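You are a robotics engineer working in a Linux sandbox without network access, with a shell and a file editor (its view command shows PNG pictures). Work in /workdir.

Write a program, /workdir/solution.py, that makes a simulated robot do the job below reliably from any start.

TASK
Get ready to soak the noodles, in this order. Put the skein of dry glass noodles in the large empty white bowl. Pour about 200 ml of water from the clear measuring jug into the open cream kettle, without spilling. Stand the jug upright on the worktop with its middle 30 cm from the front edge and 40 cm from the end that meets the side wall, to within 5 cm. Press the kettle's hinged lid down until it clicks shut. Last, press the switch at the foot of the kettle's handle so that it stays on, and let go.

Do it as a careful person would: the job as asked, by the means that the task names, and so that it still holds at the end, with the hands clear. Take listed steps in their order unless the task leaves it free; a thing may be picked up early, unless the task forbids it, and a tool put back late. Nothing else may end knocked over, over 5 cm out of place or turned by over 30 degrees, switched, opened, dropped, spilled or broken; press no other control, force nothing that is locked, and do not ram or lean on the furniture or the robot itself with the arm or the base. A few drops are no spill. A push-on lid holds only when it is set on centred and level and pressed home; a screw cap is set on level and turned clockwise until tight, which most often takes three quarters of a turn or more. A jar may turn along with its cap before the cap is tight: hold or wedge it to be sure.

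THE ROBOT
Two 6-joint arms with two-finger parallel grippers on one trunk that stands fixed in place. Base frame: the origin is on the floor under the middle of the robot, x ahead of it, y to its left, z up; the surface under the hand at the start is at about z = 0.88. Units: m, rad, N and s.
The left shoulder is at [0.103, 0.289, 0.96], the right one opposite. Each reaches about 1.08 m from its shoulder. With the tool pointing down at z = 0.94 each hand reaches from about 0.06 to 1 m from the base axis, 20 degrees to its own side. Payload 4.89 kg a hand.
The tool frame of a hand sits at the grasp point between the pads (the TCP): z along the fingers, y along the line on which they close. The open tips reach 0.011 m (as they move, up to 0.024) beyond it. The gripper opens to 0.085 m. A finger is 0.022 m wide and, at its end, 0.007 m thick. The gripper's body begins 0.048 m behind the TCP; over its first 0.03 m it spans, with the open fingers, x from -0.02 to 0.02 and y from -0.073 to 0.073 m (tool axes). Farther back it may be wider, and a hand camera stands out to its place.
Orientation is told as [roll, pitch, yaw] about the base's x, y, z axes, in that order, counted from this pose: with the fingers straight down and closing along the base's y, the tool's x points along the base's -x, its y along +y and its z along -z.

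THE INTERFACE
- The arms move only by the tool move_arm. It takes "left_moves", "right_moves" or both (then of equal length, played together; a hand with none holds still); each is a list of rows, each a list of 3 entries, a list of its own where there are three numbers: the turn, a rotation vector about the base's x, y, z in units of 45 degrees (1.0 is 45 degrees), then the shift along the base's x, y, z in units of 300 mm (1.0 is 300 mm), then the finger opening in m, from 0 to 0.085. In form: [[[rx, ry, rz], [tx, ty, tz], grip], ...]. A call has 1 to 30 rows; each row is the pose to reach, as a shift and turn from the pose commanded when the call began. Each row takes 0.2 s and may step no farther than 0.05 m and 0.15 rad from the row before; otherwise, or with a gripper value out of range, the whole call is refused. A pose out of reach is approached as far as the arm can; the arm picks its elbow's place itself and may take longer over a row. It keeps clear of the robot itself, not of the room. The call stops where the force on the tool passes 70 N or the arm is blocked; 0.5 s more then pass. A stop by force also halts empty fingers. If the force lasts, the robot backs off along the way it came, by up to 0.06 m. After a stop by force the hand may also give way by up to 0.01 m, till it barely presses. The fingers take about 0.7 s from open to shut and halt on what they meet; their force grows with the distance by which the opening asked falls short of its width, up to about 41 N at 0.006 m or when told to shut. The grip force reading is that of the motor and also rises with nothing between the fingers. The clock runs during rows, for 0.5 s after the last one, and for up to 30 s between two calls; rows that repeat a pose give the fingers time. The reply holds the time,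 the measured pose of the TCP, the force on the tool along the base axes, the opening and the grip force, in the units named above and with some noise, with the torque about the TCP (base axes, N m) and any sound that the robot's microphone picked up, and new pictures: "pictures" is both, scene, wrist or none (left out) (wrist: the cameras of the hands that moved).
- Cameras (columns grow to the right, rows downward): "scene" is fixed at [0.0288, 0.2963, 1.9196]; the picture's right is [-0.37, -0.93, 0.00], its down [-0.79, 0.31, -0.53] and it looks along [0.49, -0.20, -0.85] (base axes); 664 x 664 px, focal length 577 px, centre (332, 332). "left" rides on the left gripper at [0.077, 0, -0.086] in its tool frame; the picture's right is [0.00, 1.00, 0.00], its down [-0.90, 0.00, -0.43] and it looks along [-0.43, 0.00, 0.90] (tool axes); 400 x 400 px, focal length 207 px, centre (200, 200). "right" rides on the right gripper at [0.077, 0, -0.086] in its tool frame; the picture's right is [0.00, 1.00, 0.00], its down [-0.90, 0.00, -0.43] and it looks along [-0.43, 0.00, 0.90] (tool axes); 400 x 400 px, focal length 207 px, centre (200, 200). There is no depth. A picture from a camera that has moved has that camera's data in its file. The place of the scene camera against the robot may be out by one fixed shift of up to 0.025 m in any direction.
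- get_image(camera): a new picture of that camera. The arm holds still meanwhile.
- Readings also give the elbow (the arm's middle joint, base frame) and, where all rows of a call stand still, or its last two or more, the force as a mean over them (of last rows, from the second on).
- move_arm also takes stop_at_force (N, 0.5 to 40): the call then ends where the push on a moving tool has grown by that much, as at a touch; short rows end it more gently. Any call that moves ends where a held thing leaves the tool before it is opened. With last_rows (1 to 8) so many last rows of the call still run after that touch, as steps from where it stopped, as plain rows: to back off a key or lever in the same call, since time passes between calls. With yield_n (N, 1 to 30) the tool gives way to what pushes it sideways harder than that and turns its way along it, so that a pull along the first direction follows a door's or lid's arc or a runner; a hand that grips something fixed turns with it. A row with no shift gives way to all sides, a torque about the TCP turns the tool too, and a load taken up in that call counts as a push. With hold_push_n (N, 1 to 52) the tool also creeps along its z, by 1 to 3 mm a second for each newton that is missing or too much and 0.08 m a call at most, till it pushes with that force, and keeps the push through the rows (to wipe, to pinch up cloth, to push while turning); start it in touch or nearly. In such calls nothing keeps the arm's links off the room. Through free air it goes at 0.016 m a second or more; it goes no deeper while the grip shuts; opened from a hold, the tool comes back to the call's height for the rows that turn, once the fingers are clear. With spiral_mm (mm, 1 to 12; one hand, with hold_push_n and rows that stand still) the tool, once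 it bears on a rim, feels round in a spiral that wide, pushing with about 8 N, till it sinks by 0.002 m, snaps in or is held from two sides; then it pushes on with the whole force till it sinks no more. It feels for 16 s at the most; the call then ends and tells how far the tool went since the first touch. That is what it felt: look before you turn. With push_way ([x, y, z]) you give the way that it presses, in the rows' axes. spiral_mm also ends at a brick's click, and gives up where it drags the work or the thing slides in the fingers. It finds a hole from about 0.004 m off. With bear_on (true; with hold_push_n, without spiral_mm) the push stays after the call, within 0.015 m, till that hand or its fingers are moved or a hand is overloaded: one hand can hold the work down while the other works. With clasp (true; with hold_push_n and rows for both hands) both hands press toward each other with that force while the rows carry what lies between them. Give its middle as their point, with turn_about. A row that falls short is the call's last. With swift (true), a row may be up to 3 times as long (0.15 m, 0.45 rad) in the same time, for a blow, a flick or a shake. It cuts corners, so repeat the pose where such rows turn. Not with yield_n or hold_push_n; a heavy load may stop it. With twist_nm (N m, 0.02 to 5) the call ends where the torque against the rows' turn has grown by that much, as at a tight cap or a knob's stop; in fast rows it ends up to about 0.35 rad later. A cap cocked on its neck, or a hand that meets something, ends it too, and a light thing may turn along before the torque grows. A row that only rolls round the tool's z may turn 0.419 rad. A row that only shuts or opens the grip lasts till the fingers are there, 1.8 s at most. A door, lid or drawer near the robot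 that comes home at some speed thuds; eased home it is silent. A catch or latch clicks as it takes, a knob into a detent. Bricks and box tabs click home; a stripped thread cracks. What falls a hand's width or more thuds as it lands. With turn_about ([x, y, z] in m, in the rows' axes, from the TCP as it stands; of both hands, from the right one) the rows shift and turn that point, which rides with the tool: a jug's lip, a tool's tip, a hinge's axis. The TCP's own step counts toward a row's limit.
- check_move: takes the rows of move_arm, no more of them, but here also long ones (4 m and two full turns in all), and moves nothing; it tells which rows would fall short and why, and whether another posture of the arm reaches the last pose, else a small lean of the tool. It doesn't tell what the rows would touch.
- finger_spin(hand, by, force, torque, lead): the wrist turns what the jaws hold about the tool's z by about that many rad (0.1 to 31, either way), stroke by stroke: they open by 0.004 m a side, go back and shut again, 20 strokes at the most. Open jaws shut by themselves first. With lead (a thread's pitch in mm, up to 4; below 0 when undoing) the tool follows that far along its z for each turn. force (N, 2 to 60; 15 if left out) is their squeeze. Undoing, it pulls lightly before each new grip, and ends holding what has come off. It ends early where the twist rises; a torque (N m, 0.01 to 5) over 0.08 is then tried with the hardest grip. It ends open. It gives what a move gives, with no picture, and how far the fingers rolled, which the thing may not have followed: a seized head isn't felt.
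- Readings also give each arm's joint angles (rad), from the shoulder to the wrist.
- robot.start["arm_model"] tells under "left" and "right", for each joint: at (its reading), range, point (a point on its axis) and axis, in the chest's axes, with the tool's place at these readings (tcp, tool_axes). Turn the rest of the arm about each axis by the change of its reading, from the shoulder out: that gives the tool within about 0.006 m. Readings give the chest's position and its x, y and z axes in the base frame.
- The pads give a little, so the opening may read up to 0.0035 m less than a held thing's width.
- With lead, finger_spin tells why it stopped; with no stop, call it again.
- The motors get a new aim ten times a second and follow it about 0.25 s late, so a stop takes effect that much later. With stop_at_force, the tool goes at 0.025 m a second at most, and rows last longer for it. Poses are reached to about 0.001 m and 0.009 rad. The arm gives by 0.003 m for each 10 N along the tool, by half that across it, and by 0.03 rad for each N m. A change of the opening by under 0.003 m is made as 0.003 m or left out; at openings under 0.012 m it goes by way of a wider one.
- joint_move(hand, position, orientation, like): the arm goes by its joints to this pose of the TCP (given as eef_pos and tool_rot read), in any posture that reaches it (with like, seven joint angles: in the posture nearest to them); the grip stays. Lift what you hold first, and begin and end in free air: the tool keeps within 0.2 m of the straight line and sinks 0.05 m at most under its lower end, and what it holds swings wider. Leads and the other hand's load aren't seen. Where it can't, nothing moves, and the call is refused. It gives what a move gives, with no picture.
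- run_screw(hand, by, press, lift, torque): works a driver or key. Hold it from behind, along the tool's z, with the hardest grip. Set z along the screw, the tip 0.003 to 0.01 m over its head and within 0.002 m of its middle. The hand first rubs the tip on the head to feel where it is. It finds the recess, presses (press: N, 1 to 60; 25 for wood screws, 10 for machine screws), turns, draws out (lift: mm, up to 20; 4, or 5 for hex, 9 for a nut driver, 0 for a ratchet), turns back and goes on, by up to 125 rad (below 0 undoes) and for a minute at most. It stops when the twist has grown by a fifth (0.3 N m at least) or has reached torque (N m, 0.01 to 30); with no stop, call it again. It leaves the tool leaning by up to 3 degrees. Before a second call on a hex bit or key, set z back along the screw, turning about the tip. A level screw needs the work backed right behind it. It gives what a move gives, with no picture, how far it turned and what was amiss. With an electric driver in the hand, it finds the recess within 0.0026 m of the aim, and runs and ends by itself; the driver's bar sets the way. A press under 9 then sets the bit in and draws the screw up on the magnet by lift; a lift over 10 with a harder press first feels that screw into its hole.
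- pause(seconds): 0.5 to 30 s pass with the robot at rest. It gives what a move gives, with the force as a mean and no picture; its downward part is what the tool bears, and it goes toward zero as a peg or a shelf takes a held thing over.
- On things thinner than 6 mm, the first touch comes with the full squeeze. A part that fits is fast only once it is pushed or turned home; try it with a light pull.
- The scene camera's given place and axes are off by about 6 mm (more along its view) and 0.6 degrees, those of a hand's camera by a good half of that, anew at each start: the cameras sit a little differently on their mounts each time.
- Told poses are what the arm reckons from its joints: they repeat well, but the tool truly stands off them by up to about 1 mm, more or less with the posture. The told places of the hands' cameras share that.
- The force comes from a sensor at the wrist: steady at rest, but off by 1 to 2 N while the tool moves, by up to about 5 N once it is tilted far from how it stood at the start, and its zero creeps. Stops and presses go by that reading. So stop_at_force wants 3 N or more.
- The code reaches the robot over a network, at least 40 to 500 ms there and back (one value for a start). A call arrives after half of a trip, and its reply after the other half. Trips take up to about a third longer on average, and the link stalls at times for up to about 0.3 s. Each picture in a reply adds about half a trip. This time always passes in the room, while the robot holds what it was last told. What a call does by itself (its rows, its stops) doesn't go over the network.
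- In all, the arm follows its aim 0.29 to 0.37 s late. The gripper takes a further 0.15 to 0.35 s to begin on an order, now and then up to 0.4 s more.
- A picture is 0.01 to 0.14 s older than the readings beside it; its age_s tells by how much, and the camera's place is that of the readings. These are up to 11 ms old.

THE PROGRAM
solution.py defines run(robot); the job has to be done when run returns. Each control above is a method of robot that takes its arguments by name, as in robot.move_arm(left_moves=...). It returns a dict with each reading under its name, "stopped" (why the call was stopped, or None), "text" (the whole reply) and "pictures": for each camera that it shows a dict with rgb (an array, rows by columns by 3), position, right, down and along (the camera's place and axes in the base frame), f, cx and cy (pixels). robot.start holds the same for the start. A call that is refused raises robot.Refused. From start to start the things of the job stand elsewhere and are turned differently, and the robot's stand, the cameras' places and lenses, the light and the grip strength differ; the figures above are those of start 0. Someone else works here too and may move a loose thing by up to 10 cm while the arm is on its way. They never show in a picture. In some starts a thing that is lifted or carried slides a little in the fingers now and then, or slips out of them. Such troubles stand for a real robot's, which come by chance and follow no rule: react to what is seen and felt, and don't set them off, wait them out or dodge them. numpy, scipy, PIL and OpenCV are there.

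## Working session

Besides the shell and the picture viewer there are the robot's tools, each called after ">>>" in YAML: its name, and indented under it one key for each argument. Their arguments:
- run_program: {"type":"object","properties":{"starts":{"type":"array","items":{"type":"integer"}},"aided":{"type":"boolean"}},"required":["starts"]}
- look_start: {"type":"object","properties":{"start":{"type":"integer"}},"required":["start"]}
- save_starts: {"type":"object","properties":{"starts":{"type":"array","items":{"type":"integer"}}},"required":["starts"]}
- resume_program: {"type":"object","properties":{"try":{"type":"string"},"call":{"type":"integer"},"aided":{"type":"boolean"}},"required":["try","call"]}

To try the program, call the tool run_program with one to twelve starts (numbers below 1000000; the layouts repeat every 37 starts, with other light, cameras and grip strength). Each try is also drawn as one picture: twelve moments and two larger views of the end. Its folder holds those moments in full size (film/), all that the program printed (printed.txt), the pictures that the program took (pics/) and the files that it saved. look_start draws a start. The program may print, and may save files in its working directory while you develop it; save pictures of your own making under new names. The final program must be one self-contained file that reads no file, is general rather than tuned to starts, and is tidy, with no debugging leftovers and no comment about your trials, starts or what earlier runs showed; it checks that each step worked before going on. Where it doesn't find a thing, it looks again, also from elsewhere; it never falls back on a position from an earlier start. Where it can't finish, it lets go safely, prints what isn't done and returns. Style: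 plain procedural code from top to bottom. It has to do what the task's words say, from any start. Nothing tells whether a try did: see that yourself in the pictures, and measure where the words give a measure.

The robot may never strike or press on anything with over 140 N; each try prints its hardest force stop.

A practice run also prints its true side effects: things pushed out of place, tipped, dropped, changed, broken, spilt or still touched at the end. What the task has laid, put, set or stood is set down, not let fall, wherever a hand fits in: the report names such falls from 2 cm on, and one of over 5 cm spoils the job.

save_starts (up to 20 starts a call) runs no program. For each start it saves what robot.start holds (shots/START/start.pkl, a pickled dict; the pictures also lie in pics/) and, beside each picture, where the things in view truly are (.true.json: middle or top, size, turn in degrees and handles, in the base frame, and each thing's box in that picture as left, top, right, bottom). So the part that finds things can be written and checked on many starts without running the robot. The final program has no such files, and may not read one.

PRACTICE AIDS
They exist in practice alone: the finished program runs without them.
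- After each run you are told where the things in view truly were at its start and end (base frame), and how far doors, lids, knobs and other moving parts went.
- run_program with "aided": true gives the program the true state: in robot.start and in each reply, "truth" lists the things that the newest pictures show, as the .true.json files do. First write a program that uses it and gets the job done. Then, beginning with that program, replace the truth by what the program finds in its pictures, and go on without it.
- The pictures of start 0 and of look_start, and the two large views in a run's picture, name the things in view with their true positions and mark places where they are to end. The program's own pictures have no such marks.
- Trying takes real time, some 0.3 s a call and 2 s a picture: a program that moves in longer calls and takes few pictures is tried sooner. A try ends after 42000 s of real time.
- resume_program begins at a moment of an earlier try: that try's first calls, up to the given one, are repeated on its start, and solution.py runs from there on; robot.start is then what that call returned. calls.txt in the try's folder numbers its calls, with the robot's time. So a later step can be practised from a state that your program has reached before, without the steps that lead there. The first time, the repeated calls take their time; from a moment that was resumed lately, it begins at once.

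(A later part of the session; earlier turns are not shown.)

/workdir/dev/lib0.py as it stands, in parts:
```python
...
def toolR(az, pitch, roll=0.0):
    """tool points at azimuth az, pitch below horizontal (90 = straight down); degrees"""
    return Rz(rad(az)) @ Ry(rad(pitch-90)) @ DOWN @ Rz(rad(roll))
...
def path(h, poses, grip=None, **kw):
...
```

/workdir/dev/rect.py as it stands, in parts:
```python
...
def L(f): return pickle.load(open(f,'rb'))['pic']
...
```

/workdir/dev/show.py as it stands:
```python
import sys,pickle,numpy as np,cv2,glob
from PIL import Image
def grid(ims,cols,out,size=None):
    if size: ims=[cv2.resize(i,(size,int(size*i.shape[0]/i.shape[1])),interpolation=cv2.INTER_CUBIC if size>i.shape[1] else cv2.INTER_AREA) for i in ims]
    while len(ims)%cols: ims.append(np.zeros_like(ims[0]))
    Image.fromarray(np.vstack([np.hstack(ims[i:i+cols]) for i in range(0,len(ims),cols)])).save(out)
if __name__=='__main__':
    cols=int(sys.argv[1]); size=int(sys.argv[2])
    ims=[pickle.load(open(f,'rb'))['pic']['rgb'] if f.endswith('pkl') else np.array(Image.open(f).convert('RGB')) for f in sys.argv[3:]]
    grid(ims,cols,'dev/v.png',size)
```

>>> resume_program:
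  try: "008_start4"
  call: 84
  aided: true

```text
start 4: the program ran to its end; ended at 347 s after 116 calls; force stops 0; side effects: none; picture: runs/009_start4/film.png
truly, at the start (base frame, m): skein of dry glass noodles middle [0.372, 0.121, 0.895], turned -82.0 degrees; soaking bowl middle [0.461, -0.296, 0.922], turned 63.0 degrees; measuring jug middle [0.519, 0.095, 0.952], turned 84.0 degrees; kettle middle [0.925, 0.317, 0.994], turned -70.0 degrees; worktop left of the sink top [0.45, -0.1, 0.88], turned -90.0 degrees; kettle lid middle [0.933, 0.297, 1.152], turned to 82.0 degrees (shut 0.0, open 82.0); kettle switch middle [0.842, 0.262, 0.918], turned to 0.0 degrees (shut 0.0, open 14.0)
truly, at the end (base frame, m): skein of dry glass noodles middle [0.461, -0.297, 0.926], turned -59.0 degrees; soaking bowl middle [0.461, -0.296, 0.922], turned 63.0 degrees; measuring jug middle [0.55, 0.214, 0.952], turned 90.0 degrees; kettle middle [0.925, 0.317, 0.994], turned -70.0 degrees; worktop left of the sink top [0.45, -0.1, 0.88], turned -90.0 degrees; kettle lid middle [0.916, 0.344, 1.095], turned to -0.0 degrees (shut 0.0, open 82.0); kettle switch middle [0.843, 0.262, 0.909], turned to 14.0 degrees (shut 0.0, open 14.0); dish cloth middle [0.691, 0.376, 0.896], its own corners [[0.66, 0.407, 0.881], [0.62, 0.327, 0.882], [0.762, 0.317, 0.881], [0.788, 0.493, 0.892]], 30% lying open; kettle base middle [0.914, 0.347, 0.891], turned -70.0 degrees; saucepan middle [0.813, -0.092, 1.012], turned -150.0 degrees; induction plate middle [0.865, -0.05, 0.912], turned -90.0 degrees; kettle base cord middle [1.082, 0.264, 0.908]; induction plate heat dial middle [0.689, -0.13, 0.917], turned to 210.0 degrees (shut 210.0, open 0.0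); kettle base plug middle [1.138, 0.21, 1.04], turned -90.0 degrees
truly, parts that move: kettle lid turns from 0 (shut) to 82 (open) degrees: 82 at the start, -0 to 82 on the way, -0 at the end; kettle switch turns from 0 (shut) to 14 (open) degrees: 0 at the start, 0 to 14 on the way, 14 at the end; induction plate heat dial turns from 210 (shut) to 0 (open) degrees: 210 at the start, 210 to 210 on the way, 210 at the end
0.925, 0.317, 0.994], 'yaw': -70.0, 'tilt': 0, 'foot_top_z': [0.896, 1.092], 'handles': [[0.957, 0.229, 1.009]]}
dict_keys(['stopped', 'text', 'clock', 'left_eef_pos', 'left_tool_rot', 'left_force', 'left_ft_torque', 'left_grip_width', 'left_finger_force', 'left_joint angles', 'left_elbow', 'right_eef_pos', 'right_tool_rot', 'right_force', 'right_ft_torque', 'right_grip_width', 'right_finger_force', 'right_joint angles', 'right_elbow', "left joints allow a turn about the tool's z of", 'chest position', 'chest axes', 'heard', 'stopped in row 8 (left hand)', 'truth', 'pictures'])
      TRUE {'centre': [0.916, 0.344, 1.095], 'handles': [[0.91, 0.359, 1.118]], 'moves': 'turns', 'axis': [0.94, 0.34, 0.0], 'pivot': [0.935, 0.289, 1.095], 'now': -0.0, 'shut_open': [0.0, 82.0]}
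 t=337.2 p [0.8266, 0.2512, 0.9713] rot [0.0, -0.614, 0.525] F [0.7, -0.3, -1.5] T [0.12, -0.08, 0.04] w 0.0 ff 31.7 q [0.16, 0.61, 0.0, 1.46, 2.57, 1.94, 0.59] 
 t=341.3 p [0.8264, 0.2515, 0.9465] rot [-0.002, -0.614, 0.525] F [0.7, 0.2, -0.2] T [0.09, -0.12, 0.01] w 0.0 ff 30.4 q [0.16, 0.64, 0.0, 1.48, 2.62, 1.94, 0.58] STOP
     ["stopped in row 16 (left hand): the force on the tool changed by as much as was asked; the commanded pose now lies on the row's line, as far along as the tool got"]
      TRUE {'centre': [0.842, 0.262, 0.918], 'handles': [[0.839, 0.258, 0.922]], 'moves': 'turns', 'axis': [0.76, -0.64, 0.0], 'pivot': [0.867, 0.291, 0.918], 'now': 0.2, 'shut_open': [0.0, 14.0]}
      TRUE {'centre': [0.925, 0.317, 0.994], 'yaw': -70.0, 'tilt': 0, 'foot_top_z': [0.896, 1.092], 'handles': [[0.957, 0.229, 1.009]]}
 t=344.1 p [0.8264, 0.2514, 0.9335] rot [0.005, -0.609, 0.52] F [0.6, -0.2, 0.0] T [0.08, -0.08, 0.02] w 0.0 ff 32.2 q [0.16, 0.65, 0.0, 1.49, 2.64, 1.94, 0.58] STOP
     ['heard: click', "stopped in row 10 (left hand): the force on the tool changed by as much as was asked; the commanded pose now lies on the row's line, as far along as the tool got"]
      TRUE {'centre': [0.843, 0.262, 0.909], 'handles': [[0.839, 0.258, 0.911]], 'moves': 'turns', 'axis': [0.76, -0.64, 0.0], 'pivot': [0.867, 0.291, 0.918], 'now': 14.0, 'shut_open': [0.0, 14.0]}
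      TRUE {'centre': [0.925, 0.317, 0.994], 'yaw': -70.0, 'tilt': 0, 'foot_top_z': [0.896, 1.092], 'handles': [[0.957, 0.229, 1.009]]}
      TRUE {'centre': [0.843, 0.262, 0.909], 'handles': [[0.839, 0.258, 0.911]], 'moves': 'turns', 'axis': [0.76, -0.64, 0.0], 'pivot': [0.867, 0.291, 0.918], 'now': 14.0, 'shut_open': [0.0, 14.0]}
```

```bash
cd /workdir && d=runs/009_start4; head -44 $d/printed.txt | sed "s/'handles.*'now'/now/; s/, 'shut_open.*//; s/, 'foot_top.*//; s/stopped in row.*got/../; s/ q \[.*\]//" | cut -c1-170; python3 - <<'E'
import sys; sys.path.insert(0,'dev')
from rect import *
d='runs/009_start4/'
ims=[cv2.resize(L(d+f+'.pkl')['rgb'][70:290,310:530],(400,400),interpolation=cv2.INTER_CUBIC) for f in ('l82','l40','l1','w1')]
ims+=[L(d+f+'.pkl')['rgb'] for f in ('lev','l2w','w0','w4')]
grid(ims,4,'dev/v.png')
E
```

```text
0.001 [-3.15, -3.25, -3.13, -3.21, -3.37, -3.27, -3.23, -3.27] -3.2350000000000003 0.07053367989832948
0.005 [-3.04, -3.07, -2.91, -3.24, -2.89, -3.24, -2.8, -2.9] -3.01125 0.15446985951958403
0.03 [-2.83, -3.06, -3.09, -3.2, -2.89, -3.08, -3.13, -3.15] -3.05375 0.12009761654587485
[-3.16, -3.17, -3.15, -3.13, -3.05, -3.03, -3.0, -3.05]
 t=299.8 p [0.5408, 0.2946, 0.9623] rot [-0.019, -1.05, 0.018] F [-0.7, -0.2, -2.8] T [0.18, -0.26, -0.03] w 0.01 ff 39.6 STOP
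     [".."]
      TRUE {'centre': [0.549, 0.215, 0.954], 'yaw': 89.0, 'tilt': 2
 t=301.4 p [0.5407, 0.2946, 0.9623] rot [0.002, -1.045, 0.0] F [-0.5, 0.0, -1.4] T [0.06, -0.3, -0.01] w 0.0241 ff 0.1 MF [-0.28, -0.32, -1.26] 
      TRUE {'centre': [0.55, 0.214, 0.952], 'yaw': 90.0, 'tilt': 0
empty [-0.35 -0.04 -1.41]
      TRUE {'centre': [0.55, 0.214, 0.952], 'yaw': 90.0, 'tilt': 0
 t=314.9 p [0.9335, 0.2504, 1.2167] rot [0.003, -0.878, 0.347] F [0.0, -0.4, -1.5] T [0.13, -0.25, 0.05] w 0.0 ff 31.9 
82 t=316.7 p [0.9241, 0.2792, 1.2131] rot [-0.007, -0.872, 0.354] F [0.5, -0.7, -2.1] T [0.17, -0.26, 0.07] w 0.0 ff 32.1 
      TRUE {'centre': [0.933, 0.297, 1.152], now: 81.9
70 t=318.1 p [0.9169, 0.3002, 1.212] rot [0.002, -0.866, 0.349] F [0.2, -0.8, -1.9] T [0.19, -0.28, 0.08] w 0.0 ff 32.1 
      TRUE {'centre': [0.93, 0.304, 1.151], now: 74.2
55 t=319.8 p [0.9065, 0.326, 1.2041] rot [0.005, -0.878, 0.347] F [0.3, -0.7, -1.3] T [0.16, -0.2, 0.08] w 0.0 ff 32.4 
      TRUE {'centre': [0.916, 0.344, 1.098], now: 2.9
40 t=321.6 p [0.8994, 0.3476, 1.1898] rot [-0.005, -0.874, 0.356] F [0.2, -0.5, -1.8] T [0.15, -0.27, 0.05] w 0.0 ff 31.9 
      TRUE {'centre': [0.916, 0.344, 1.098], now: 2.9
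25 t=323.2 p [0.8919, 0.3655, 1.1686] rot [0.002, -0.867, 0.347] F [0.2, -0.4, -2.0] T [0.15, -0.3, 0.05] w 0.0 ff 32.0 
      TRUE {'centre': [0.916, 0.344, 1.098], now: 2.9
15 t=324.7 p [0.8897, 0.3754, 1.1533] rot [-0.005, -0.874, 0.354] F [0.1, -0.2, -1.3] T [0.12, -0.23, 0.01] w 0.0 ff 32.4 
      TRUE {'centre': [0.916, 0.344, 1.098], now: 2.9
 t=326.9 p [0.887, 0.3775, 1.1269] rot [0.012, -0.874, 0.34] F [0.6, -0.2, -0.7] T [0.15, -0.23, 0.05] w 0.0 ff 32.5 
      TRUE {'centre': [0.916, 0.344, 1.098], now: 2.8
 t=328.6 p [0.887, 0.3777, 1.1262] rot [0.009, -0.881, 0.344] F [0.5, 0.2, 0.4] T [0.13, -0.3, -0.02] w 0.0 ff 32.1 STOP
     [".."]
      TRUE {'centre': [0.916, 0.344, 1.097], now: 2.7
      TRUE {'centre': [0.925, 0.317, 0.994], 'yaw': -70.0, 'tilt': 0
 t=331.1 p [0.8871, 0.3778, 1.1217] rot [0.003, -0.876, 0.344] F [0.3, 0.4, 0.2] T [0.13, -0.29, 0.0] w 0.0 ff 32.1 STOP
     ['heard: click', ".."]
      TRUE {'centre': [0.916, 0.344, 1.095], now: -0.0
      TRUE {'centre': [0.925, 0.317, 0.994], 'yaw': -70.0, 'tilt': 0
dict_keys(['stopped', 'text', 'clock', 'left_eef_pos', 'left_tool_rot', 'left_force', 'left_ft_torque', 'left_grip_width', 'left_finger_force', 'left_joint angles', 'left
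      TRUE {'centre': [0.916, 0.344, 1.095], now: -0.0
 t=337.2 p [0.8266, 0.2512, 0.9713] rot [0.0, -0.614, 0.525] F [0.7, -0.3, -1.5] T [0.12, -0.08, 0.04] w 0.0 ff 31.7 
 t=341.3 p [0.8264, 0.2515, 0.9465] rot [-0.002, -0.614, 0.525] F [0.7, 0.2, -0.2] T [0.09, -0.12, 0.01] w 0.0 ff 30.4 STOP
     [".."]
      TRUE {'centre': [0.842, 0.262, 0.918], now: 0.2
      TRUE {'centre': [0.925, 0.317, 0.994], 'yaw': -70.0, 'tilt': 0
 t=344.1 p [0.8264, 0.2514, 0.9335] rot [0.005, -0.609, 0.52] F [0.6, -0.2, 0.0] T [0.08, -0.08, 0.02] w 0.0 ff 32.2 STOP
     ['heard: click', ".."]
      TRUE {'centre': [0.843, 0.262, 0.909], now: 14.0
```

View /workdir/dev/v.png

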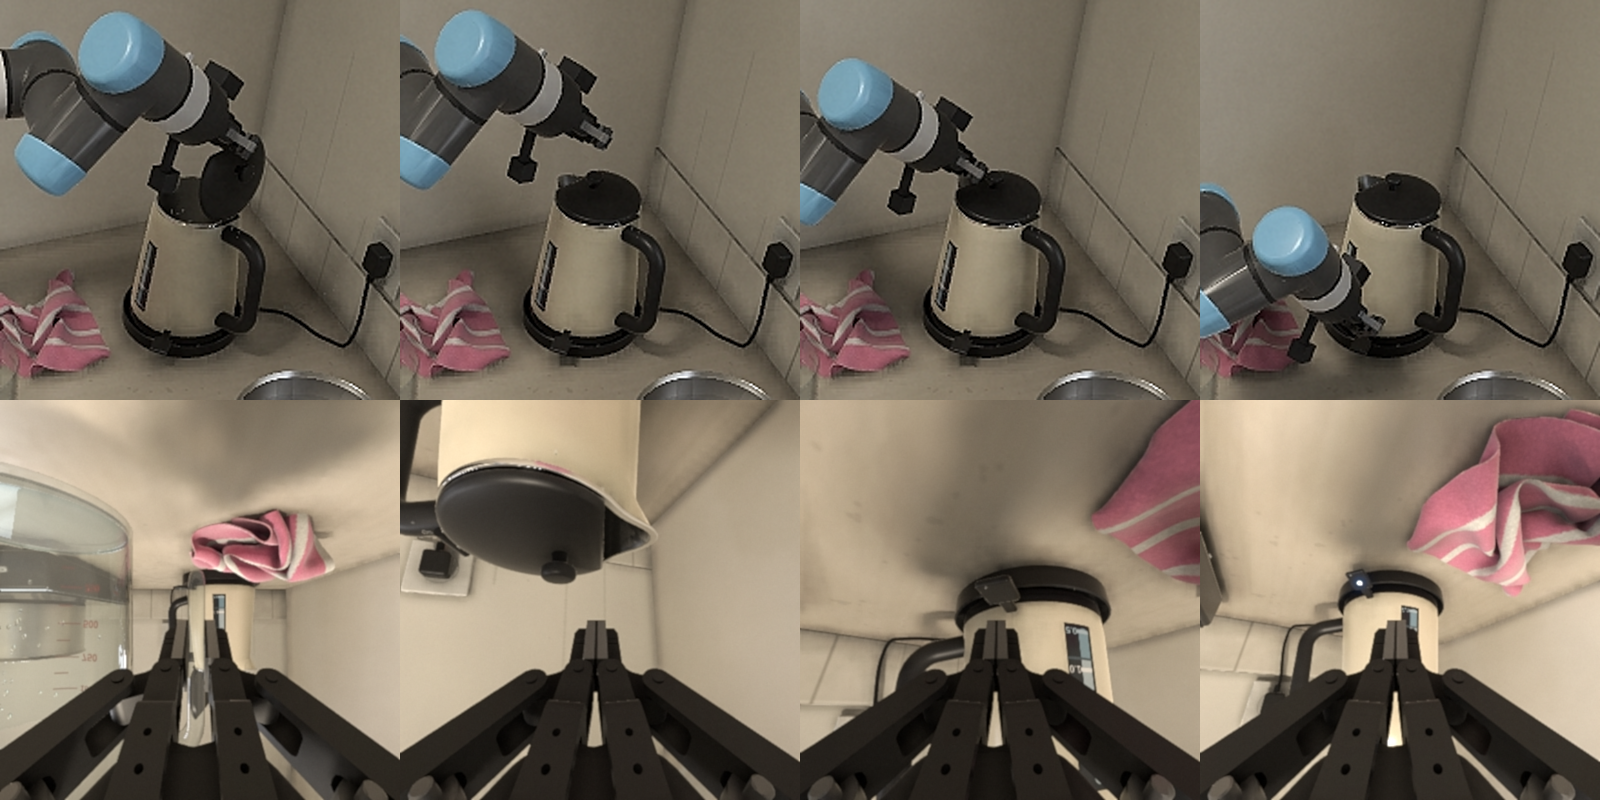

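```bash
cd /workdir
python3 - <<'E'
import sys,pickle; sys.path.insert(0,'dev')
from show import grid
ims=[]
for s in (1,3,8,12,19,22,24,28,31,36):
    d=pickle.load(open(f'shots/{s}/start.pkl','rb'))
    ims+=[d['pictures'][c]['rgb'] for c in ('right','left')]
grid(ims,6,'dev/v.png',320)
E
```

```text
(no output)
```

View /workdir/dev/v.png

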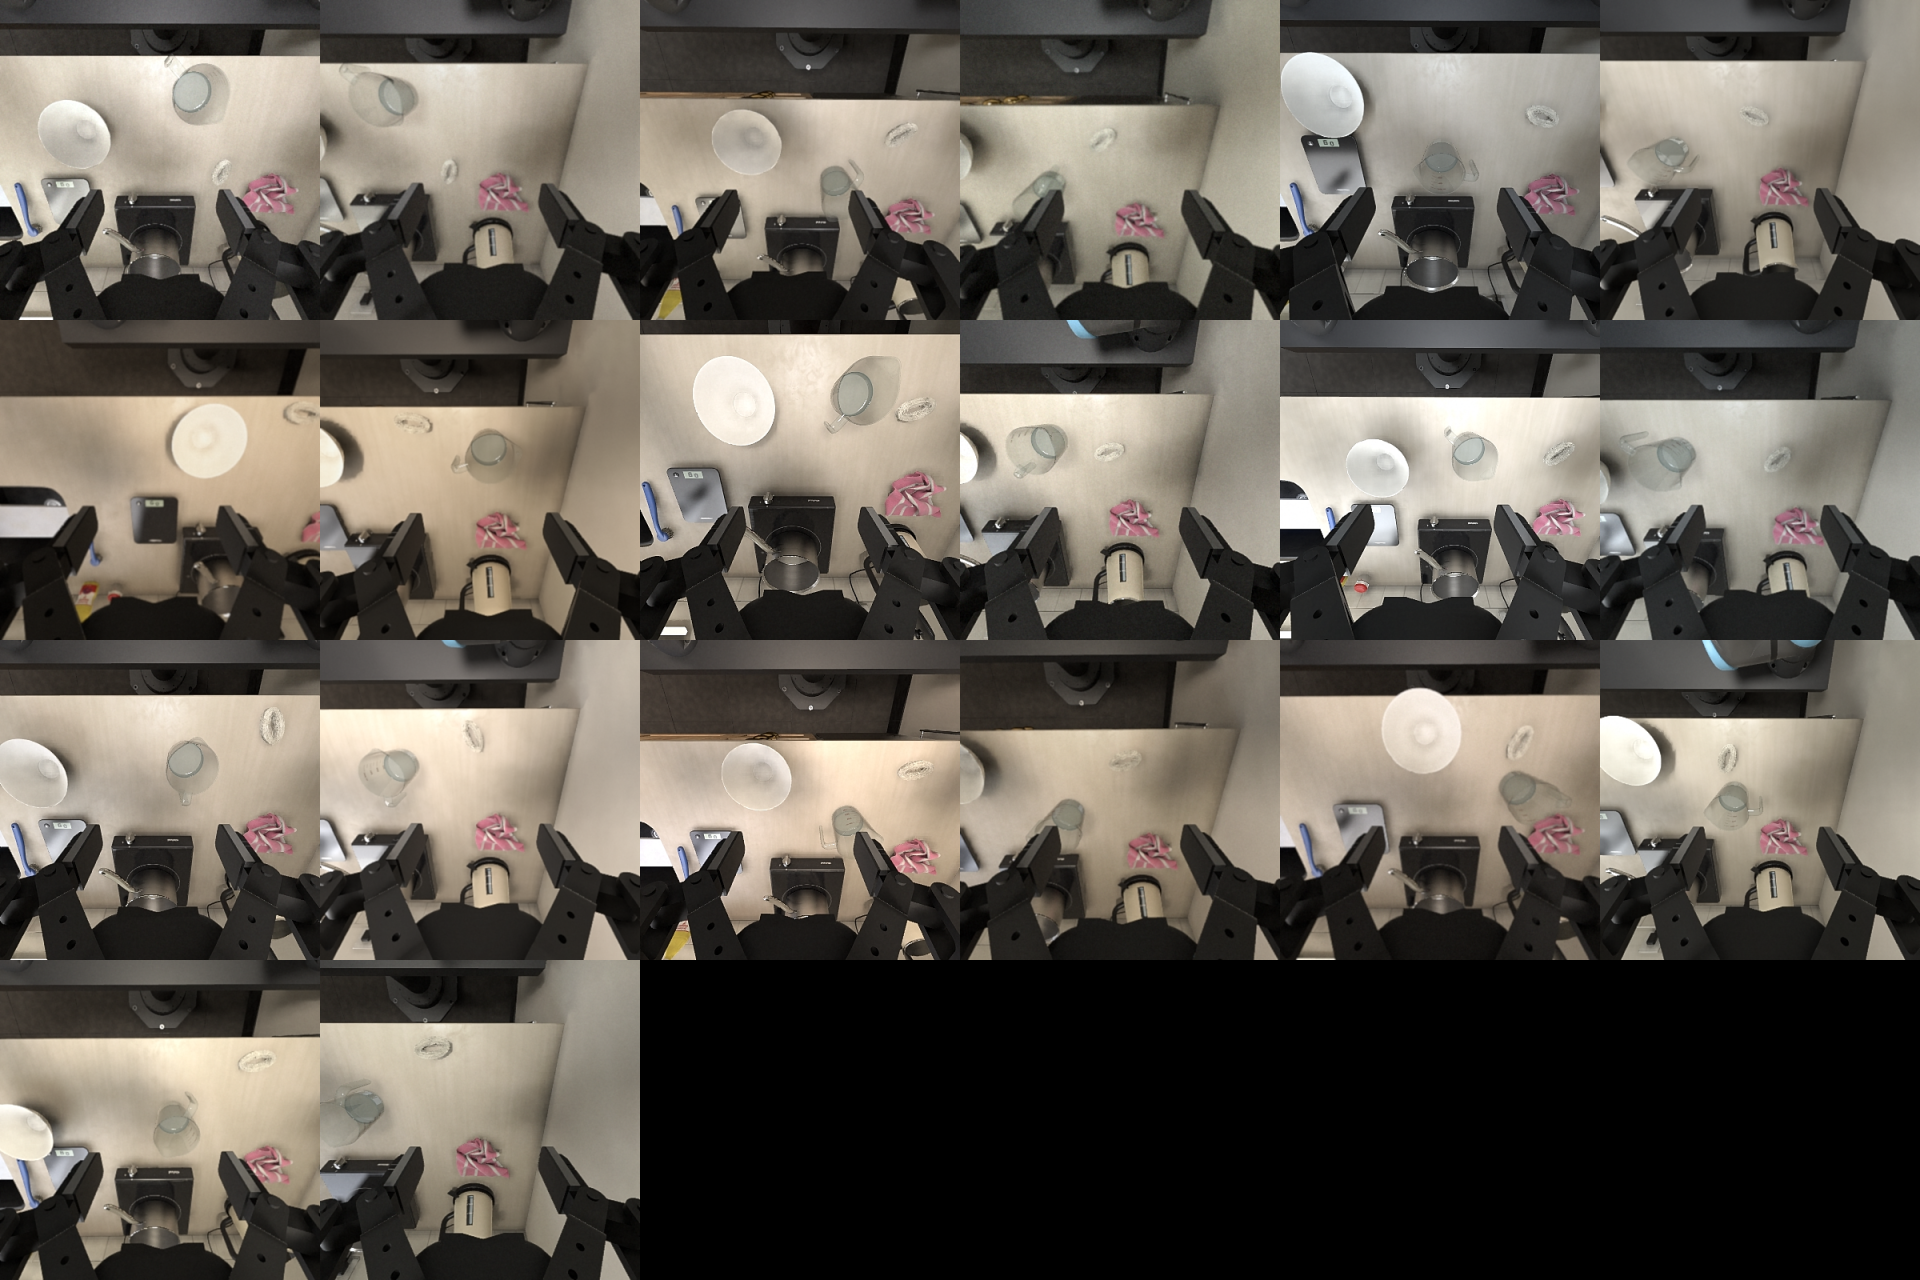

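```bash
cd /workdir && mkdir -p src && cat > src/a_head.py <<'E'
"""Get ready to soak the noodles.

Skein into the bowl, 200 ml from the jug into the kettle, jug to its place, lid shut, kettle on.
Lengths are in metres and angles in degrees; places are in the base frame.
"""
import cv2
import numpy as np
from scipy import ndimage, optimize
from scipy.spatial.transform import Rotation

# The job
POUR_ML = 200.0
GOAL_FROM_FRONT, GOAL_FROM_WALL = 0.30, 0.40

# The things (heights are above the worktop)
TOP = 0.88
SKEIN_LENGTH, SKEIN_WIDTH, SKEIN_HEIGHT = 0.100, 0.056, 0.030
BOWL_RADIUS, BOWL_FOOT, BOWL_HEIGHT = 0.094, 0.035, 0.085
# Jug frame: origin under its axis, x toward the handle, z up.
JUG_FOOT, JUG_RIM, JUG_HEIGHT, JUG_KG = 0.050, 0.060, 0.145, 0.147
JUG_BAR = 0.094
JUG_LIP = np.array([-0.072, 0.0, 0.141])
# Water (ml) that stays in the jug when it is held at a tilt.
KEEPS_TILT = [35, 45, 50, 55, 60, 64, 68, 71, 74, 77, 80, 84]
KEEPS_ML = [700, 520, 430, 345, 265, 200, 148, 112, 80, 52, 28, 5]
# Kettle frame: origin under its axis, x toward the handle, z up.
KETTLE_RIM = 0.212
LID_HINGE = np.array([0.0617, 0.0, 0.215])
LID_OPEN = 82.0
SWITCH_BEARING, SWITCH_RADIUS, SWITCH_HEIGHT = -60.0, 0.114, 0.042

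# The robot
UP = np.array([0.0, 0.0, 1.0])
TOOL_DOWN = np.diag([-1.0, 1.0, -1.0])
CAMERA_IN_TOOL = np.array([0.077, 0.0, -0.086])
FINGERTIP = 0.024
SHOULDER_HEIGHT, ARM_LENGTH, ARM_OFFSET, WRIST_LINK, HAND_LENGTH = 0.96, 0.817, 0.133, 0.100, 0.242
WRIST_TURN = 168.0
# Balls (x, y, z, radius in the tool frame) that hold the hand, its camera and its wrist.
HAND_BALLS = np.array([
    (0, 0.042, -0.005, 0.013), (0, -0.042, -0.005, 0.013), (0, 0.052, -0.035, 0.019),
    (0, -0.052, -0.035, 0.019), (0, 0.050, -0.065, 0.024), (0, -0.050, -0.065, 0.024),
    (0, 0, -0.095, 0.045), (0, 0, -0.135, 0.045), (0, 0, -0.185, 0.045), (0, 0, -0.242, 0.06),
    (-0.04, 0, -0.11, 0.028), (0.08, 0, -0.092, 0.028), (0.05, 0, -0.11, 0.02)])


class NotDone(Exception):
    """A step of the job can't be finished."""


# ---------------------------------------------------------------- geometry

def turn(axis, angle):
    return Rotation.from_rotvec(np.asarray(axis, float) * np.radians(angle)).as_matrix()


def along(bearing):
    """Level unit vector with this bearing."""
    return np.array([np.cos(np.radians(bearing)), np.sin(np.radians(bearing)), 0.0])


def bearing_of(vector):
    return np.degrees(np.arctan2(vector[1], vector[0]))


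def wrap(angle):
    return (angle + 180.0) % 360.0 - 180.0


def at(place, height=0.0):
    """The point at this height above a place on the worktop."""
    return np.array([place[0], place[1], TOP + height])


def apart(a, b):
    return float(np.hypot(a[0] - b[0], a[1] - b[1]))


def aim(bearing, pitch=90.0):
    """Tool axes for fingers that point along a bearing, pitched down (90 is straight down)."""
    return turn(UP, bearing) @ turn([0, 1, 0], pitch - 90.0) @ TOOL_DOWN


def heading_of(axes):
    return bearing_of(axes[:, 1]) - 90.0


def arm_base(bot, hand):
    return np.array(bot["robot"].start["arm_model"][hand]["point"][0]) + UP * SHOULDER_HEIGHT


def arm_bearing(bot, hand, point, axes):
    """Bearing of the upright plane in which the arm lies at this tool pose."""
    wrist = point - HAND_LENGTH * axes[:, 2] - arm_base(bot, hand)
    offset = np.degrees(np.arcsin(min(1.0, ARM_OFFSET / np.hypot(wrist[0], wrist[1]))))
    return bearing_of(wrist) + (offset if hand == "left" else -offset)


def posture(bot, hand, point, axes):
    """Spare reach, the forearm's end and the last joint's angle at this tool pose."""
    across = along(arm_bearing(bot, hand, point, axes) + 90.0)
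    link = np.cross(axes[:, 2], across)
    link /= np.linalg.norm(link)
    side = 1.0 if hand == "left" else -1.0
    forearm_end = point - HAND_LENGTH * axes[:, 2] - WRIST_LINK * link + side * ARM_OFFSET * across
    spare = ARM_LENGTH - np.linalg.norm(forearm_end - arm_base(bot, hand))
    return spare, forearm_end, np.degrees(np.arctan2(-axes[:, 1] @ link, -axes[:, 0] @ link))


# ---------------------------------------------------------------- motion

def pose(bot, hand):
    reply = bot["reply"]
    axes = Rotation.from_euler("xyz", reply[hand + "_tool_rot"]).as_matrix() @ TOOL_DOWN
    return np.array(reply[hand + "_eef_pos"]), axes


def opening(bot, hand):
    return bot["reply"][hand + "_grip_width"]


def follow(bot, hand, poses, **options):
    """Play tool poses, one a row. Tells whether they all ran."""
    for first in range(0, len(poses), 30):
        here, axes = pose(bot, hand)
        rows = [[(Rotation.from_matrix(a @ axes.T).as_rotvec() / (np.pi / 4)).tolist(),
                 ((p - here) / 0.3).tolist(), bot["grip"][hand]] for p, a in poses[first:first + 30]]
        bot["reply"] = bot["robot"].move_arm(**{hand + "_moves": rows}, pictures="none", **options)
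        bot["heard"] += str(bot["reply"].get("heard") or "")
        log(bot, hand)  # DEV
        if bot["reply"]["stopped"]:
            return False
    return True


def move(bot, hand, point, axes=None, step=0.035, swing=6.0, gentle=False, **options):
    """Go straight to a pose, turning the way that the wrist allows. Tells whether it got there."""
    here, now = pose(bot, hand)
    point = np.asarray(point, float)
    axes = now if axes is None else axes
    ends = [arm_bearing(bot, hand, p, a) for p, a in ((here, now), (point, axes))]
    spin = (ends[1] + wrap(heading_of(axes) - ends[1])) - (ends[0] + wrap(heading_of(now) - ends[0]))
    tip = Rotation.from_matrix(turn(UP, -spin) @ axes @ now.T).as_rotvec(degrees=True)
    rows = max(1.0, np.linalg.norm(point - here) / step, np.hypot(spin, np.linalg.norm(tip)) / swing)
    count = int(np.ceil(rows * (1.6 if gentle else 1.0)))
    shares = np.arange(1, count + 1) / count
    if gentle:
        shares = (1 - np.cos(np.pi * shares)) / 2
    poses = [(here + s * (point - here), turn(UP, s * spin) @ turn(tip, s) @ now) for s in shares]
    return follow(bot, hand, poses, **options) and np.linalg.norm(pose(bot, hand)[0] - point) < 0.008


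def go(bot, hand, point, axes=None, **options):
    """A move through free air, which has to arrive."""
    if not (move(bot, hand, point, axes, **options) or move(bot, hand, point, axes, **options)):
        raise NotDone("the %s hand can't get to %s" % (hand, np.round(point, 3)))


def shift(bot, hand, by, **options):
    return move(bot, hand, pose(bot, hand)[0] + by, **options)


def rise(bot, hand, height):
    """Go straight up until the tool is at least this high above the worktop."""
    here = pose(bot, hand)[0]
    if here[2] < TOP + height - 0.005:
        move(bot, hand, at(here, height))


def set_grip(bot, hand, width):
    bot["grip"][hand] = float(np.clip(width, 0.0, 0.085))
    rows = [[[0, 0, 0], [0, 0, 0], bot["grip"][hand]]] * 3
    bot["reply"] = bot["robot"].move_arm(**{hand + "_moves": rows}, pictures="none")
    log(bot, hand)  # DEV
    return opening(bot, hand)


def weigh(bot, count=8):
    """Downward force on the left tool. The sensor settles anew after each move, so it is averaged."""
    readings = []
    for _ in range(count):
        grip = bot["grip"]["left"]
        rows = [[[0, 0, 0], [0, 0, z / 0.3], grip] for z in (0.003, 0.005, 0.003, 0.0)]
        bot["robot"].move_arm(left_moves=rows, pictures="none")
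        bot["reply"] = bot["robot"].pause(seconds=0.6)
        readings.append(-bot["reply"]["left_mean force"][2])
    print("   weigh", readings, round(np.mean(readings), 3))  # DEV
    return float(np.mean(readings))


def park(bot, hand):
    """Take a hand up and out of the other one's way."""
    rise(bot, hand, 0.30)
    if hand == "left":
        go(bot, hand, [0.42, 0.36, 1.42], aim(0, 70))
    else:
        go(bot, hand, [0.28, -0.62, 1.30], aim(0))

E
cat > src/dev_log.py <<'E'

import pickle
DEV = {"n": 0}
def log(bot, hand):
    r = bot["reply"]
    extra = [l[:110] for l in r["text"].split("\n") if not l.startswith(("clock", "left_", "right_", "chest", "pictures", "left joints", "right joints"))]
    print("  t=%.1f" % r["clock"], hand[0], r[hand + "_eef_pos"], r[hand + "_tool_rot"], "F", r[hand + "_force"], "T", r[hand + "_ft_torque"], "w", r[hand + "_grip_width"], r[hand + "_finger_force"], "!! %s" % extra if extra else "")
def record(bot, reply, camera, tag):
    DEV["n"] += 1
    truth = {x["name"]: x for x in reply.get("truth") or []}
    DEV.setdefault("truth", {}).update(truth)
    DEV["last"] = truth
    pic = dict(reply["pictures"][camera]); rgb = pic.pop("rgb")
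    name = "v%02d_%s" % (DEV["n"], tag)
    cv2.imwrite(name + ".png", rgb[..., ::-1])
    pickle.dump(dict(pic=pic, truth=truth, camera=camera, read={k: v for k, v in bot["reply"].items() if k not in ("pictures", "truth", "arm_model")}), open(name + ".pkl", "wb"))
    print(" pic", name, {k[:7]: (v.get("centre"), v.get("yaw"), v.get("tilt")) for k, v in truth.items() if k[:3] in ("ske", "soa", "mea")})
E
cat > src/b_truth.py <<'E'

def picture(bot, camera, tag="pic"):
    reply = bot["robot"].get_image(camera=camera)
    record(bot, reply, camera, tag)
    return reply["pictures"][camera]

def find_corner(pictures):
    k = find_kettle(pictures, None)
    return {"place": np.array([k["place"][0] - 0.664, k["place"][1] + 0.253]), "yaw": 0.0}

def find_skein(pictures, near=None, height=0.0):
    t = DEV["truth"]["skein of dry glass noodles"]
    return {"place": np.array(t["centre"][:2]), "yaw": t["yaw"]}

def find_bowl(pictures, near=None):
    return {"place": np.array(DEV["truth"]["soaking bowl"]["centre"][:2]), "yaw": 0.0}

def find_jug(pictures, near=None):
    t = DEV["truth"]["measuring jug"]
    return {"place": np.array(t["centre"][:2]) - 0.0145 * along(t["yaw"])[:2], "yaw": t["yaw"]}

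def find_kettle(pictures, near=None):
    t = DEV["truth"]["kettle"]
    return {"place": np.array(t["centre"][:2]) - 0.0315 * along(t["yaw"])[:2], "yaw": t["yaw"]}
E
cat > src/c_job0.py <<'E'

# ---------------------------------------------------------------- planning

def gap_to_cone(points, place, foot, rim, height, hollow=False):
    """Distance from points to an upright tapered vessel."""
    out = np.hypot(points[:, 0] - place[0], points[:, 1] - place[1])
    level = points[:, 2] - TOP
    share = ((out - foot) * (rim - foot) + level * height) / ((rim - foot) ** 2 + height ** 2)
    share = np.clip(share, 0.0, 1.0)
    gap = np.hypot(out - foot - share * (rim - foot), level - share * height)
    inside = out < foot + share * (rim - foot)
    return gap if hollow else np.where(inside, np.where(level > height, level - height, -gap), gap)


def wall_gap(room, points):
    return (at(room["corner"]["place"]) - points) @ along(room["corner"]["yaw"] + 90.0)


def room_to_spare(bot, hand, point, axes, room, in_bowl=False):
    """The least of the margins to the arm's limits, the wall, the jug and the bowl at a pose."""
    spare, forearm_end, wrist = posture(bot, hand, point, axes)
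    balls, radii = point + HAND_BALLS[:, :3] @ axes.T, HAND_BALLS[:, 3]
    jug, bowl = room["jug"], room["bowl"]
    handle = at(jug["place"]) + 0.085 * along(jug["yaw"])
    spout = at(jug["place"]) - 0.045 * along(jug["yaw"])
    gaps = [gap_to_cone(balls, jug["place"], JUG_FOOT, JUG_RIM, JUG_HEIGHT),
            gap_to_cone(balls, handle, 0.018, 0.018, JUG_HEIGHT),
            gap_to_cone(balls, spout, 0.005, 0.028, JUG_HEIGHT),
            gap_to_cone(balls, bowl["place"], BOWL_FOOT, BOWL_RADIUS, BOWL_HEIGHT, in_bowl),
            wall_gap(room, balls)]
    return min((np.min(gaps, axis=0) - radii)[2 if in_bowl else 0:].min(), spare / 2,
               wall_gap(room, forearm_end) - 0.07, (WRIST_TURN - abs(wrist)) / 500)


def plan_pick(bot, hand, room):
    """Tool axes for taking the skein across its width, leaning only where that makes room."""
    point = at(room["skein"]["place"], 0.024)
    best = None
    for flip in (0, 180):
        for lean in (0, -12, 12, -24, 24):
            for tilt in (0, -8, 8, -16, 16):
                axes = aim(room["skein"]["yaw"] + flip, 90 + lean) @ turn([1, 0, 0], tilt)
                spare = min(room_to_spare(bot, hand, point - back * axes[:, 2], axes, room)
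                            for back in (0.0, 0.05, 0.12))
                wrist = posture(bot, hand, point, axes)[2]
                merit = min(spare, 0.025) - 0.0003 * abs(lean) - 0.0007 * abs(tilt) - 0.00002 * abs(wrist)
                if best is None or merit > best[0]:
                    best = merit, spare, axes
    return best


def plan_drop(bot, hand, room, held):
    """Tool axes for laying the skein in the bowl; held are the axes with which it was taken."""
    point = at(room["bowl"]["place"], 0.05)
    outward = along(bearing_of(point - arm_base(bot, hand)) - 90.0)
    best = None
    for lean in (0, 12, 24):
        for spin in range(-180, 180, 15):
            axes = turn(outward, lean) @ turn(UP, spin) @ held
            spare = min(room_to_spare(bot, hand, point + UP * lift, axes, room, True) for lift in (0.0, 0.13))
            wrist = posture(bot, hand, point, axes)[2]
            merit = min(spare, 0.012) - 0.0003 * lean - 0.00002 * abs(wrist)
            if best is None or merit > best[0]:
                best = merit, spare, axes
    return best


# ---------------------------------------------------------------- the steps

def survey(bot, room):
    for hand in ("left", "right"):
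        record(bot, bot["robot"].start, hand, "start")
    park(bot, "right")
    pictures = []
    for y in (0.30, 0.0):
        go(bot, "left", [0.47, y, 1.27], aim(0))
        pictures.append(picture(bot, "left", "survey"))
    picture(bot, "scene", "scene")
    room["corner"] = find_corner(pictures)
    room["skein"], room["bowl"], room["jug"] = find_skein(pictures), find_bowl(pictures), find_jug(pictures)
    room["kettle"] = find_kettle(pictures)


def noodles_into_bowl(bot, room):
    far = {h: max(apart(arm_base(bot, h), room[n]["place"]) for n in ("skein", "bowl")) for h in ("left", "right")}
    hand = min(far, key=far.get)
    if hand == "right":
        park(bot, "left")
    _, spare, axes = plan_pick(bot, hand, room)
    print("pick", hand, far, spare, axes[:, 2])
    bot["grip"][hand] = 0.085
    point = at(room["skein"]["place"], 0.024)
    go(bot, hand, point - 0.19 * axes[:, 2], axes)
    room["skein"] = find_skein([picture(bot, hand, "skeinhigh")])
    for _ in range(3):
        _, spare, axes = plan_pick(bot, hand, room)
        point = at(room["skein"]["place"], 0.024)
        if apart(point - 0.19 * axes[:, 2], pose(bot, hand)[0]) > 0.01:
            rise(bot, hand, 0.2)
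            go(bot, hand, point - 0.19 * axes[:, 2], axes)
        go(bot, hand, point - 0.08 * axes[:, 2], axes)
        old, room["skein"] = room["skein"], find_skein([picture(bot, hand, "skeinlow")])
        if apart(old["place"], room["skein"]["place"]) < 0.004:
            break
    bot["grip"][hand] = 0.076
    go(bot, hand, point - 0.045 * axes[:, 2], axes)
    move(bot, hand, point, axes, stop_at_force=6)
    picture(bot, hand, "skeindown")
    set_grip(bot, hand, 0.051)
    go(bot, hand, point - 0.05 * axes[:, 2], axes, step=0.02)
    picture(bot, hand, "skeinheld")
    go(bot, hand, point - 0.19 * axes[:, 2], axes, step=0.02)
    for _ in range(2):
        _, spare, drop = plan_drop(bot, hand, room, axes)
        print("drop", spare, drop[:, 2])
        go(bot, hand, at(room["bowl"]["place"], 0.2), drop, step=0.025)
        old, room["bowl"] = room["bowl"], find_bowl([picture(bot, hand, "bowlhigh")])
        if apart(old["place"], room["bowl"]["place"]) < 0.004:
            break
    go(bot, hand, at(room["bowl"]["place"], 0.115), drop, step=0.02)
    picture(bot, hand, "bowllow")
    move(bot, hand, at(room["bowl"]["place"], 0.045), drop, stop_at_force=3)
    set_grip(bot, hand, 0.068)
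    rise(bot, hand, 0.2)
    picture(bot, hand, "inbowl")
    if hand == "right":
        park(bot, "right")


def kettle_view(bot, kettle, back, side, height, pitch):
    camera = at(kettle["place"], height) + np.array([-back, side, 0])
    axes = aim(bearing_of(at(kettle["place"]) - camera), pitch)
    go(bot, "left", camera - axes @ CAMERA_IN_TOOL, axes)
    return picture(bot, "left", "kettle")


def jug_view(bot, jug):
    bot["grip"]["left"] = 0.085
    rise(bot, "left", 0.28)
    go(bot, "left", at(jug["place"], 0.29) + 0.03 * along(0), aim(0))
    return picture(bot, "left", "jugtop")


def level_view(bot, jug, tag):
    axes = aim(jug["yaw"] - 90, 62)
    camera = at(jug["place"], 0.2) - 0.17 * along(jug["yaw"] - 90) + 0.02 * along(jug["yaw"])
    bot["grip"]["left"] = 0.085
    go(bot, "left", camera - axes @ CAMERA_IN_TOOL, axes)
    picture(bot, "left", tag)
    axes = aim(jug["yaw"] - 90, 40)
    camera = at(jug["place"], 0.10) - 0.215 * along(jug["yaw"] - 90) + 0.02 * along(jug["yaw"])
    go(bot, "left", camera - axes @ CAMERA_IN_TOOL, axes)
    picture(bot, "left", tag + "low")


def goal_place(room):
    corner = room["corner"]
    return (at(corner["place"]) + GOAL_FROM_FRONT * along(corner["yaw"]) - GOAL_FROM_WALL * along(corner["yaw"] + 90))[:2]


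def turn_jug(bot, room):
    jug = room["jug"]
    goal = goal_place(room)
    spots = [np.array([x, y]) for x in np.arange(0.54, goal[0] + 0.011, 0.01) for y in np.arange(0.10, 0.26, 0.01)]
    spots += [np.array([x, y]) for x in (0.50, 0.52) for y in np.arange(0.10, 0.26, 0.01)]
    spot = min(spots, key=lambda s: 0.1 * apart(s, jug["place"]) + 3 * max(0, 0.075 - apart(s + [0, 0.007], goal)) + 5 * max(0, 0.24 - apart(s, room["bowl"]["place"])) + 0.5 * max(0, 0.54 - s[0]))
    print("spot", spot)
    def tool(place, yaw, flip):
        return at(place, 0.115) + 0.092 * along(yaw), aim(yaw + flip)
    best = None
    for flip in (0, 180):
        for spin in (wrap(90 - jug["yaw"]), wrap(90 - jug["yaw"]) - 360 * np.sign(wrap(90 - jug["yaw"]))):
            first = wrap(jug["yaw"] + flip - arm_bearing(bot, "left", *tool(jug["place"], jug["yaw"], flip)))
            last = first + spin + arm_bearing(bot, "left", *tool(jug["place"], jug["yaw"], flip)) - arm_bearing(bot, "left", *tool(spot, 90, flip))
            cost = abs(spin) + 60 * (flip > 0) + 1000 * (max(abs(first), abs(last)) > WRIST_TURN)
            if best is None or cost < best[0]:
                best = cost, flip, spin
    _, flip, spin = best
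    print("turn", best)
    point, axes = tool(jug["place"], jug["yaw"], flip)
    bot["grip"]["left"] = 0.06
    go(bot, "left", point + UP * 0.11, axes)
    old, jug = jug, find_jug([picture(bot, "left", "jughandle")])
    room["jug"] = jug
    if apart(old["place"], jug["place"]) > 0.004:
        return turn_jug(bot, room)
    go(bot, "left", point + UP * 0.055, axes)
    move(bot, "left", point, axes, stop_at_force=5)
    set_grip(bot, "left", 0)
    count = int(max(abs(spin) / 4, apart(spot, jug["place"]) / 0.008, 4) * 1.3)
    poses = []
    for s in (1 - np.cos(np.pi * np.arange(count + 1) / count)) / 2:
        p, a = tool(jug["place"] + s * (spot - jug["place"]), jug["yaw"] + s * spin, flip)
        poses.append((p + UP * 0.003, a))
    follow(bot, "left", poses + [tool(spot, 90, flip)])
    set_grip(bot, "left", 0.06)
    rise(bot, "left", 0.225)
    room["jug"] = find_jug([picture(bot, "left", "jugturned")])


GRIP_AXES = aim(-90, 30)
GRIP_POINT = np.array([JUG_BAR, 0, 0.085]) - 0.011 * GRIP_AXES[:, 2]


def holding(origin, axes):
    return origin + axes @ GRIP_POINT, axes @ GRIP_AXES


def take_jug(bot, room):
    jug = room["jug"]
    point, axes = holding(at(jug["place"]), turn(UP, jug["yaw"]))
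    out = along(jug["yaw"])
    bot["grip"]["left"] = 0.032
    go(bot, "left", point - 0.07 * axes[:, 2] + 0.012 * out + 0.01 * UP, axes)
    go(bot, "left", point - 0.05 * axes[:, 2] + 0.004 * out, axes)
    tare = weigh(bot)
    picture(bot, "left", "jugside")
    move(bot, "left", point + 0.004 * out, axes, stop_at_force=6)
    bot["grip"]["left"] = 0.022
    move(bot, "left", point, axes)
    set_grip(bot, "left", 0)
    picture(bot, "left", "juggripped")
    go(bot, "left", point + UP * 0.03, axes, step=0.008, gentle=True)
    weight = weigh(bot) - tare
    picture(bot, "left", "juglifted")
    print("WATER", (weight / 9.81 - JUG_KG) * 1000)
    return (weight / 9.81 - JUG_KG) * 1000, tare, weight


def pouring(place, heading, tilt):
    axes = turn(UP, heading + 180) @ turn([0, 1, 0], -tilt)
    height = np.interp(tilt, [0, 30, 40, 50, 60, 70, 80], [0.16, 0.095, 0.075, 0.058, 0.044, 0.033, 0.027])
    lip = at(place, KETTLE_RIM + height) - 0.015 * along(heading)
    return holding(lip - axes @ JUG_LIP, axes)


def pour(bot, room, water, tare, weight):
    kettle = room["kettle"]
    heading = kettle["yaw"] - 3
    first = np.interp(-water, -np.array(KEEPS_ML), KEEPS_TILT)
    last = np.interp(POUR_ML - water, -np.array(KEEPS_ML), KEEPS_TILT)
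    ready = first - 12
    print("tilts", ready, first, last)
    near = kettle["place"] + np.array([-0.22, -0.14])
    go(bot, "left", at(pose(bot, "left")[0], 0.30), step=0.015, gentle=True)
    go(bot, "left", *pouring(near, heading, 0), step=0.015, swing=2.5, gentle=True)
    picture(bot, "left", "carry")
    way = [pouring(near + s * np.array([0.02, 0.10]), heading, s * ready) for s in (1 - np.cos(np.pi * np.arange(1, 31) / 30)) / 2]
    follow(bot, "left", way)
    go(bot, "left", *pouring(kettle["place"], heading, ready), step=0.012, gentle=True)
    before = weigh(bot)
    picture(bot, "left", "ready")
    picture(bot, "scene", "readyscene")
    follow(bot, "left", [pouring(kettle["place"], heading, t) for t in np.linspace(ready, last, int((last - ready) / 0.45) + 1)[1:]])
    bot["reply"] = bot["robot"].pause(seconds=4)
    picture(bot, "scene", "pourscene")
    follow(bot, "left", [pouring(kettle["place"], heading, t) for t in np.linspace(last, ready, int((last - ready) / 1.2) + 1)[1:]])
    after = weigh(bot)
    picture(bot, "left", "poured")
    go(bot, "left", *way[-1], step=0.015, gentle=True)
    follow(bot, "left", way[::-1] + [pouring(near, heading, 0)])
    goal = goal_place(room)
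    point, axes = holding(at(goal) - 0.007 * along(90), turn(UP, 90))
    go(bot, "left", at(point, 0.30), axes, step=0.02, swing=3, gentle=True)
    go(bot, "left", point + UP * 0.03, axes, step=0.02, gentle=True)
    left = weigh(bot)
    picture(bot, "left", "jugback")
    move(bot, "left", point - UP * 0.008, axes, stop_at_force=4)
    set_grip(bot, "left", 0.022)
    bot["grip"]["left"] = 0.03
    shift(bot, "left", 0.004 * along(90))
    shift(bot, "left", -0.05 * axes[:, 2] + 0.003 * along(90), step=0.012)
    tare2 = weigh(bot)
    print("RESULT water %.0f last %.1f poured tilted %.0f upright %.0f rest %.0f" % (water, last, (before - after) / 0.00981, (weight - left + tare2) / 0.00981, ((left - tare2) / 9.81 - JUG_KG) * 1000))
    shift(bot, "left", -0.05 * axes[:, 2] + 0.01 * along(90))
    room["jug"] = find_jug([picture(bot, "left", "released")])
    level_view(bot, room["jug"], "levelafter")
    rise(bot, "left", 0.28)
    jug_view(bot, room["jug"])


def press(bot, depth):
    """Push straight down, harder by steps, until there is a click."""
    floor = pose(bot, "left")[0] - UP * depth
    bot["heard"] = ""
    for force in (4, 6, 8, 10, 12):
        arrived = move(bot, "left", floor, step=0.002, stop_at_force=force)
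        if "click" in bot["heard"] or arrived:
            break
    return "click" in bot["heard"]


def shut_lid(bot, room):
    kettle = room["kettle"]
    frame = turn(UP, kettle["yaw"])
    axes = aim(kettle["yaw"] + 90, 40)
    def tool(angle, out, above):
        tip = at(kettle["place"]) + frame @ (LID_HINGE + turn([0, 1, 0], angle) @ np.array([-out, 0, above]))
        return tip - 0.018 * axes[:, 2]
    bot["grip"]["left"] = 0.0
    start = tool(LID_OPEN, 0.105, 0.05)
    go(bot, "left", start - 0.14 * along(kettle["yaw"] + 90), axes)
    go(bot, "left", start, axes)
    follow(bot, "left", [(tool(a, 0.105, 0.02), axes) for a in np.arange(LID_OPEN + 12, 35, -3)], stop_at_force=8)
    go(bot, "left", tool(0, 0.0745, 0.065), axes)
    picture(bot, "left", "lidfell")
    print("LID", press(bot, 0.05))
    shift(bot, "left", UP * 0.04)
    bot["grip"]["left"] = 0.085
    kettle_view(bot, kettle, 0.27, -0.10, 0.30, 60)


def switch_on(bot, room):
    kettle = room["kettle"]
    paddle = at(kettle["place"], SWITCH_HEIGHT) + SWITCH_RADIUS * along(kettle["yaw"] + SWITCH_BEARING)
    axes = aim(kettle["yaw"] + 100, 55)
    bot["grip"]["left"] = 0.0
    above = paddle + UP * 0.03 - FINGERTIP * axes[:, 2]
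    go(bot, "left", above - 0.07 * axes[:, 2], axes)
    picture(bot, "left", "switchoff")
    go(bot, "left", above, axes, step=0.015)
    print("SWITCH", press(bot, 0.05))
    move(bot, "left", above, axes)
    go(bot, "left", above - 0.07 * axes[:, 2], axes)
    picture(bot, "left", "switchon")
    park(bot, "left")


def run(robot):
    bot = {"robot": robot, "reply": robot.start, "grip": {"left": 0.085, "right": 0.085}, "heard": ""}
    room = {}
    try:
        survey(bot, room)
        noodles_into_bowl(bot, room)
        rise(bot, "left", 0.28)
        bot["grip"]["left"] = 0.085
        kettle_view(bot, room["kettle"], 0.27, -0.10, 0.30, 60)
        kettle_view(bot, room["kettle"], 0.25, 0.02, 0.40, 68)
        go(bot, "left", [0.6, 0.25, 1.2], aim(0))
        room["jug"] = find_jug([jug_view(bot, room["jug"])])
        turn_jug(bot, room)
        level_view(bot, room["jug"], "levelbefore")
        room["jug"] = find_jug([])
        pour(bot, room, *take_jug(bot, room))
        shut_lid(bot, room)
        switch_on(bot, room)
    except NotDone as trouble:
        print("Not done:", trouble)
E
cat src/a_head.py src/dev_log.py src/b_truth.py src/c_job0.py > solution.py
```

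```text
(no output)
```

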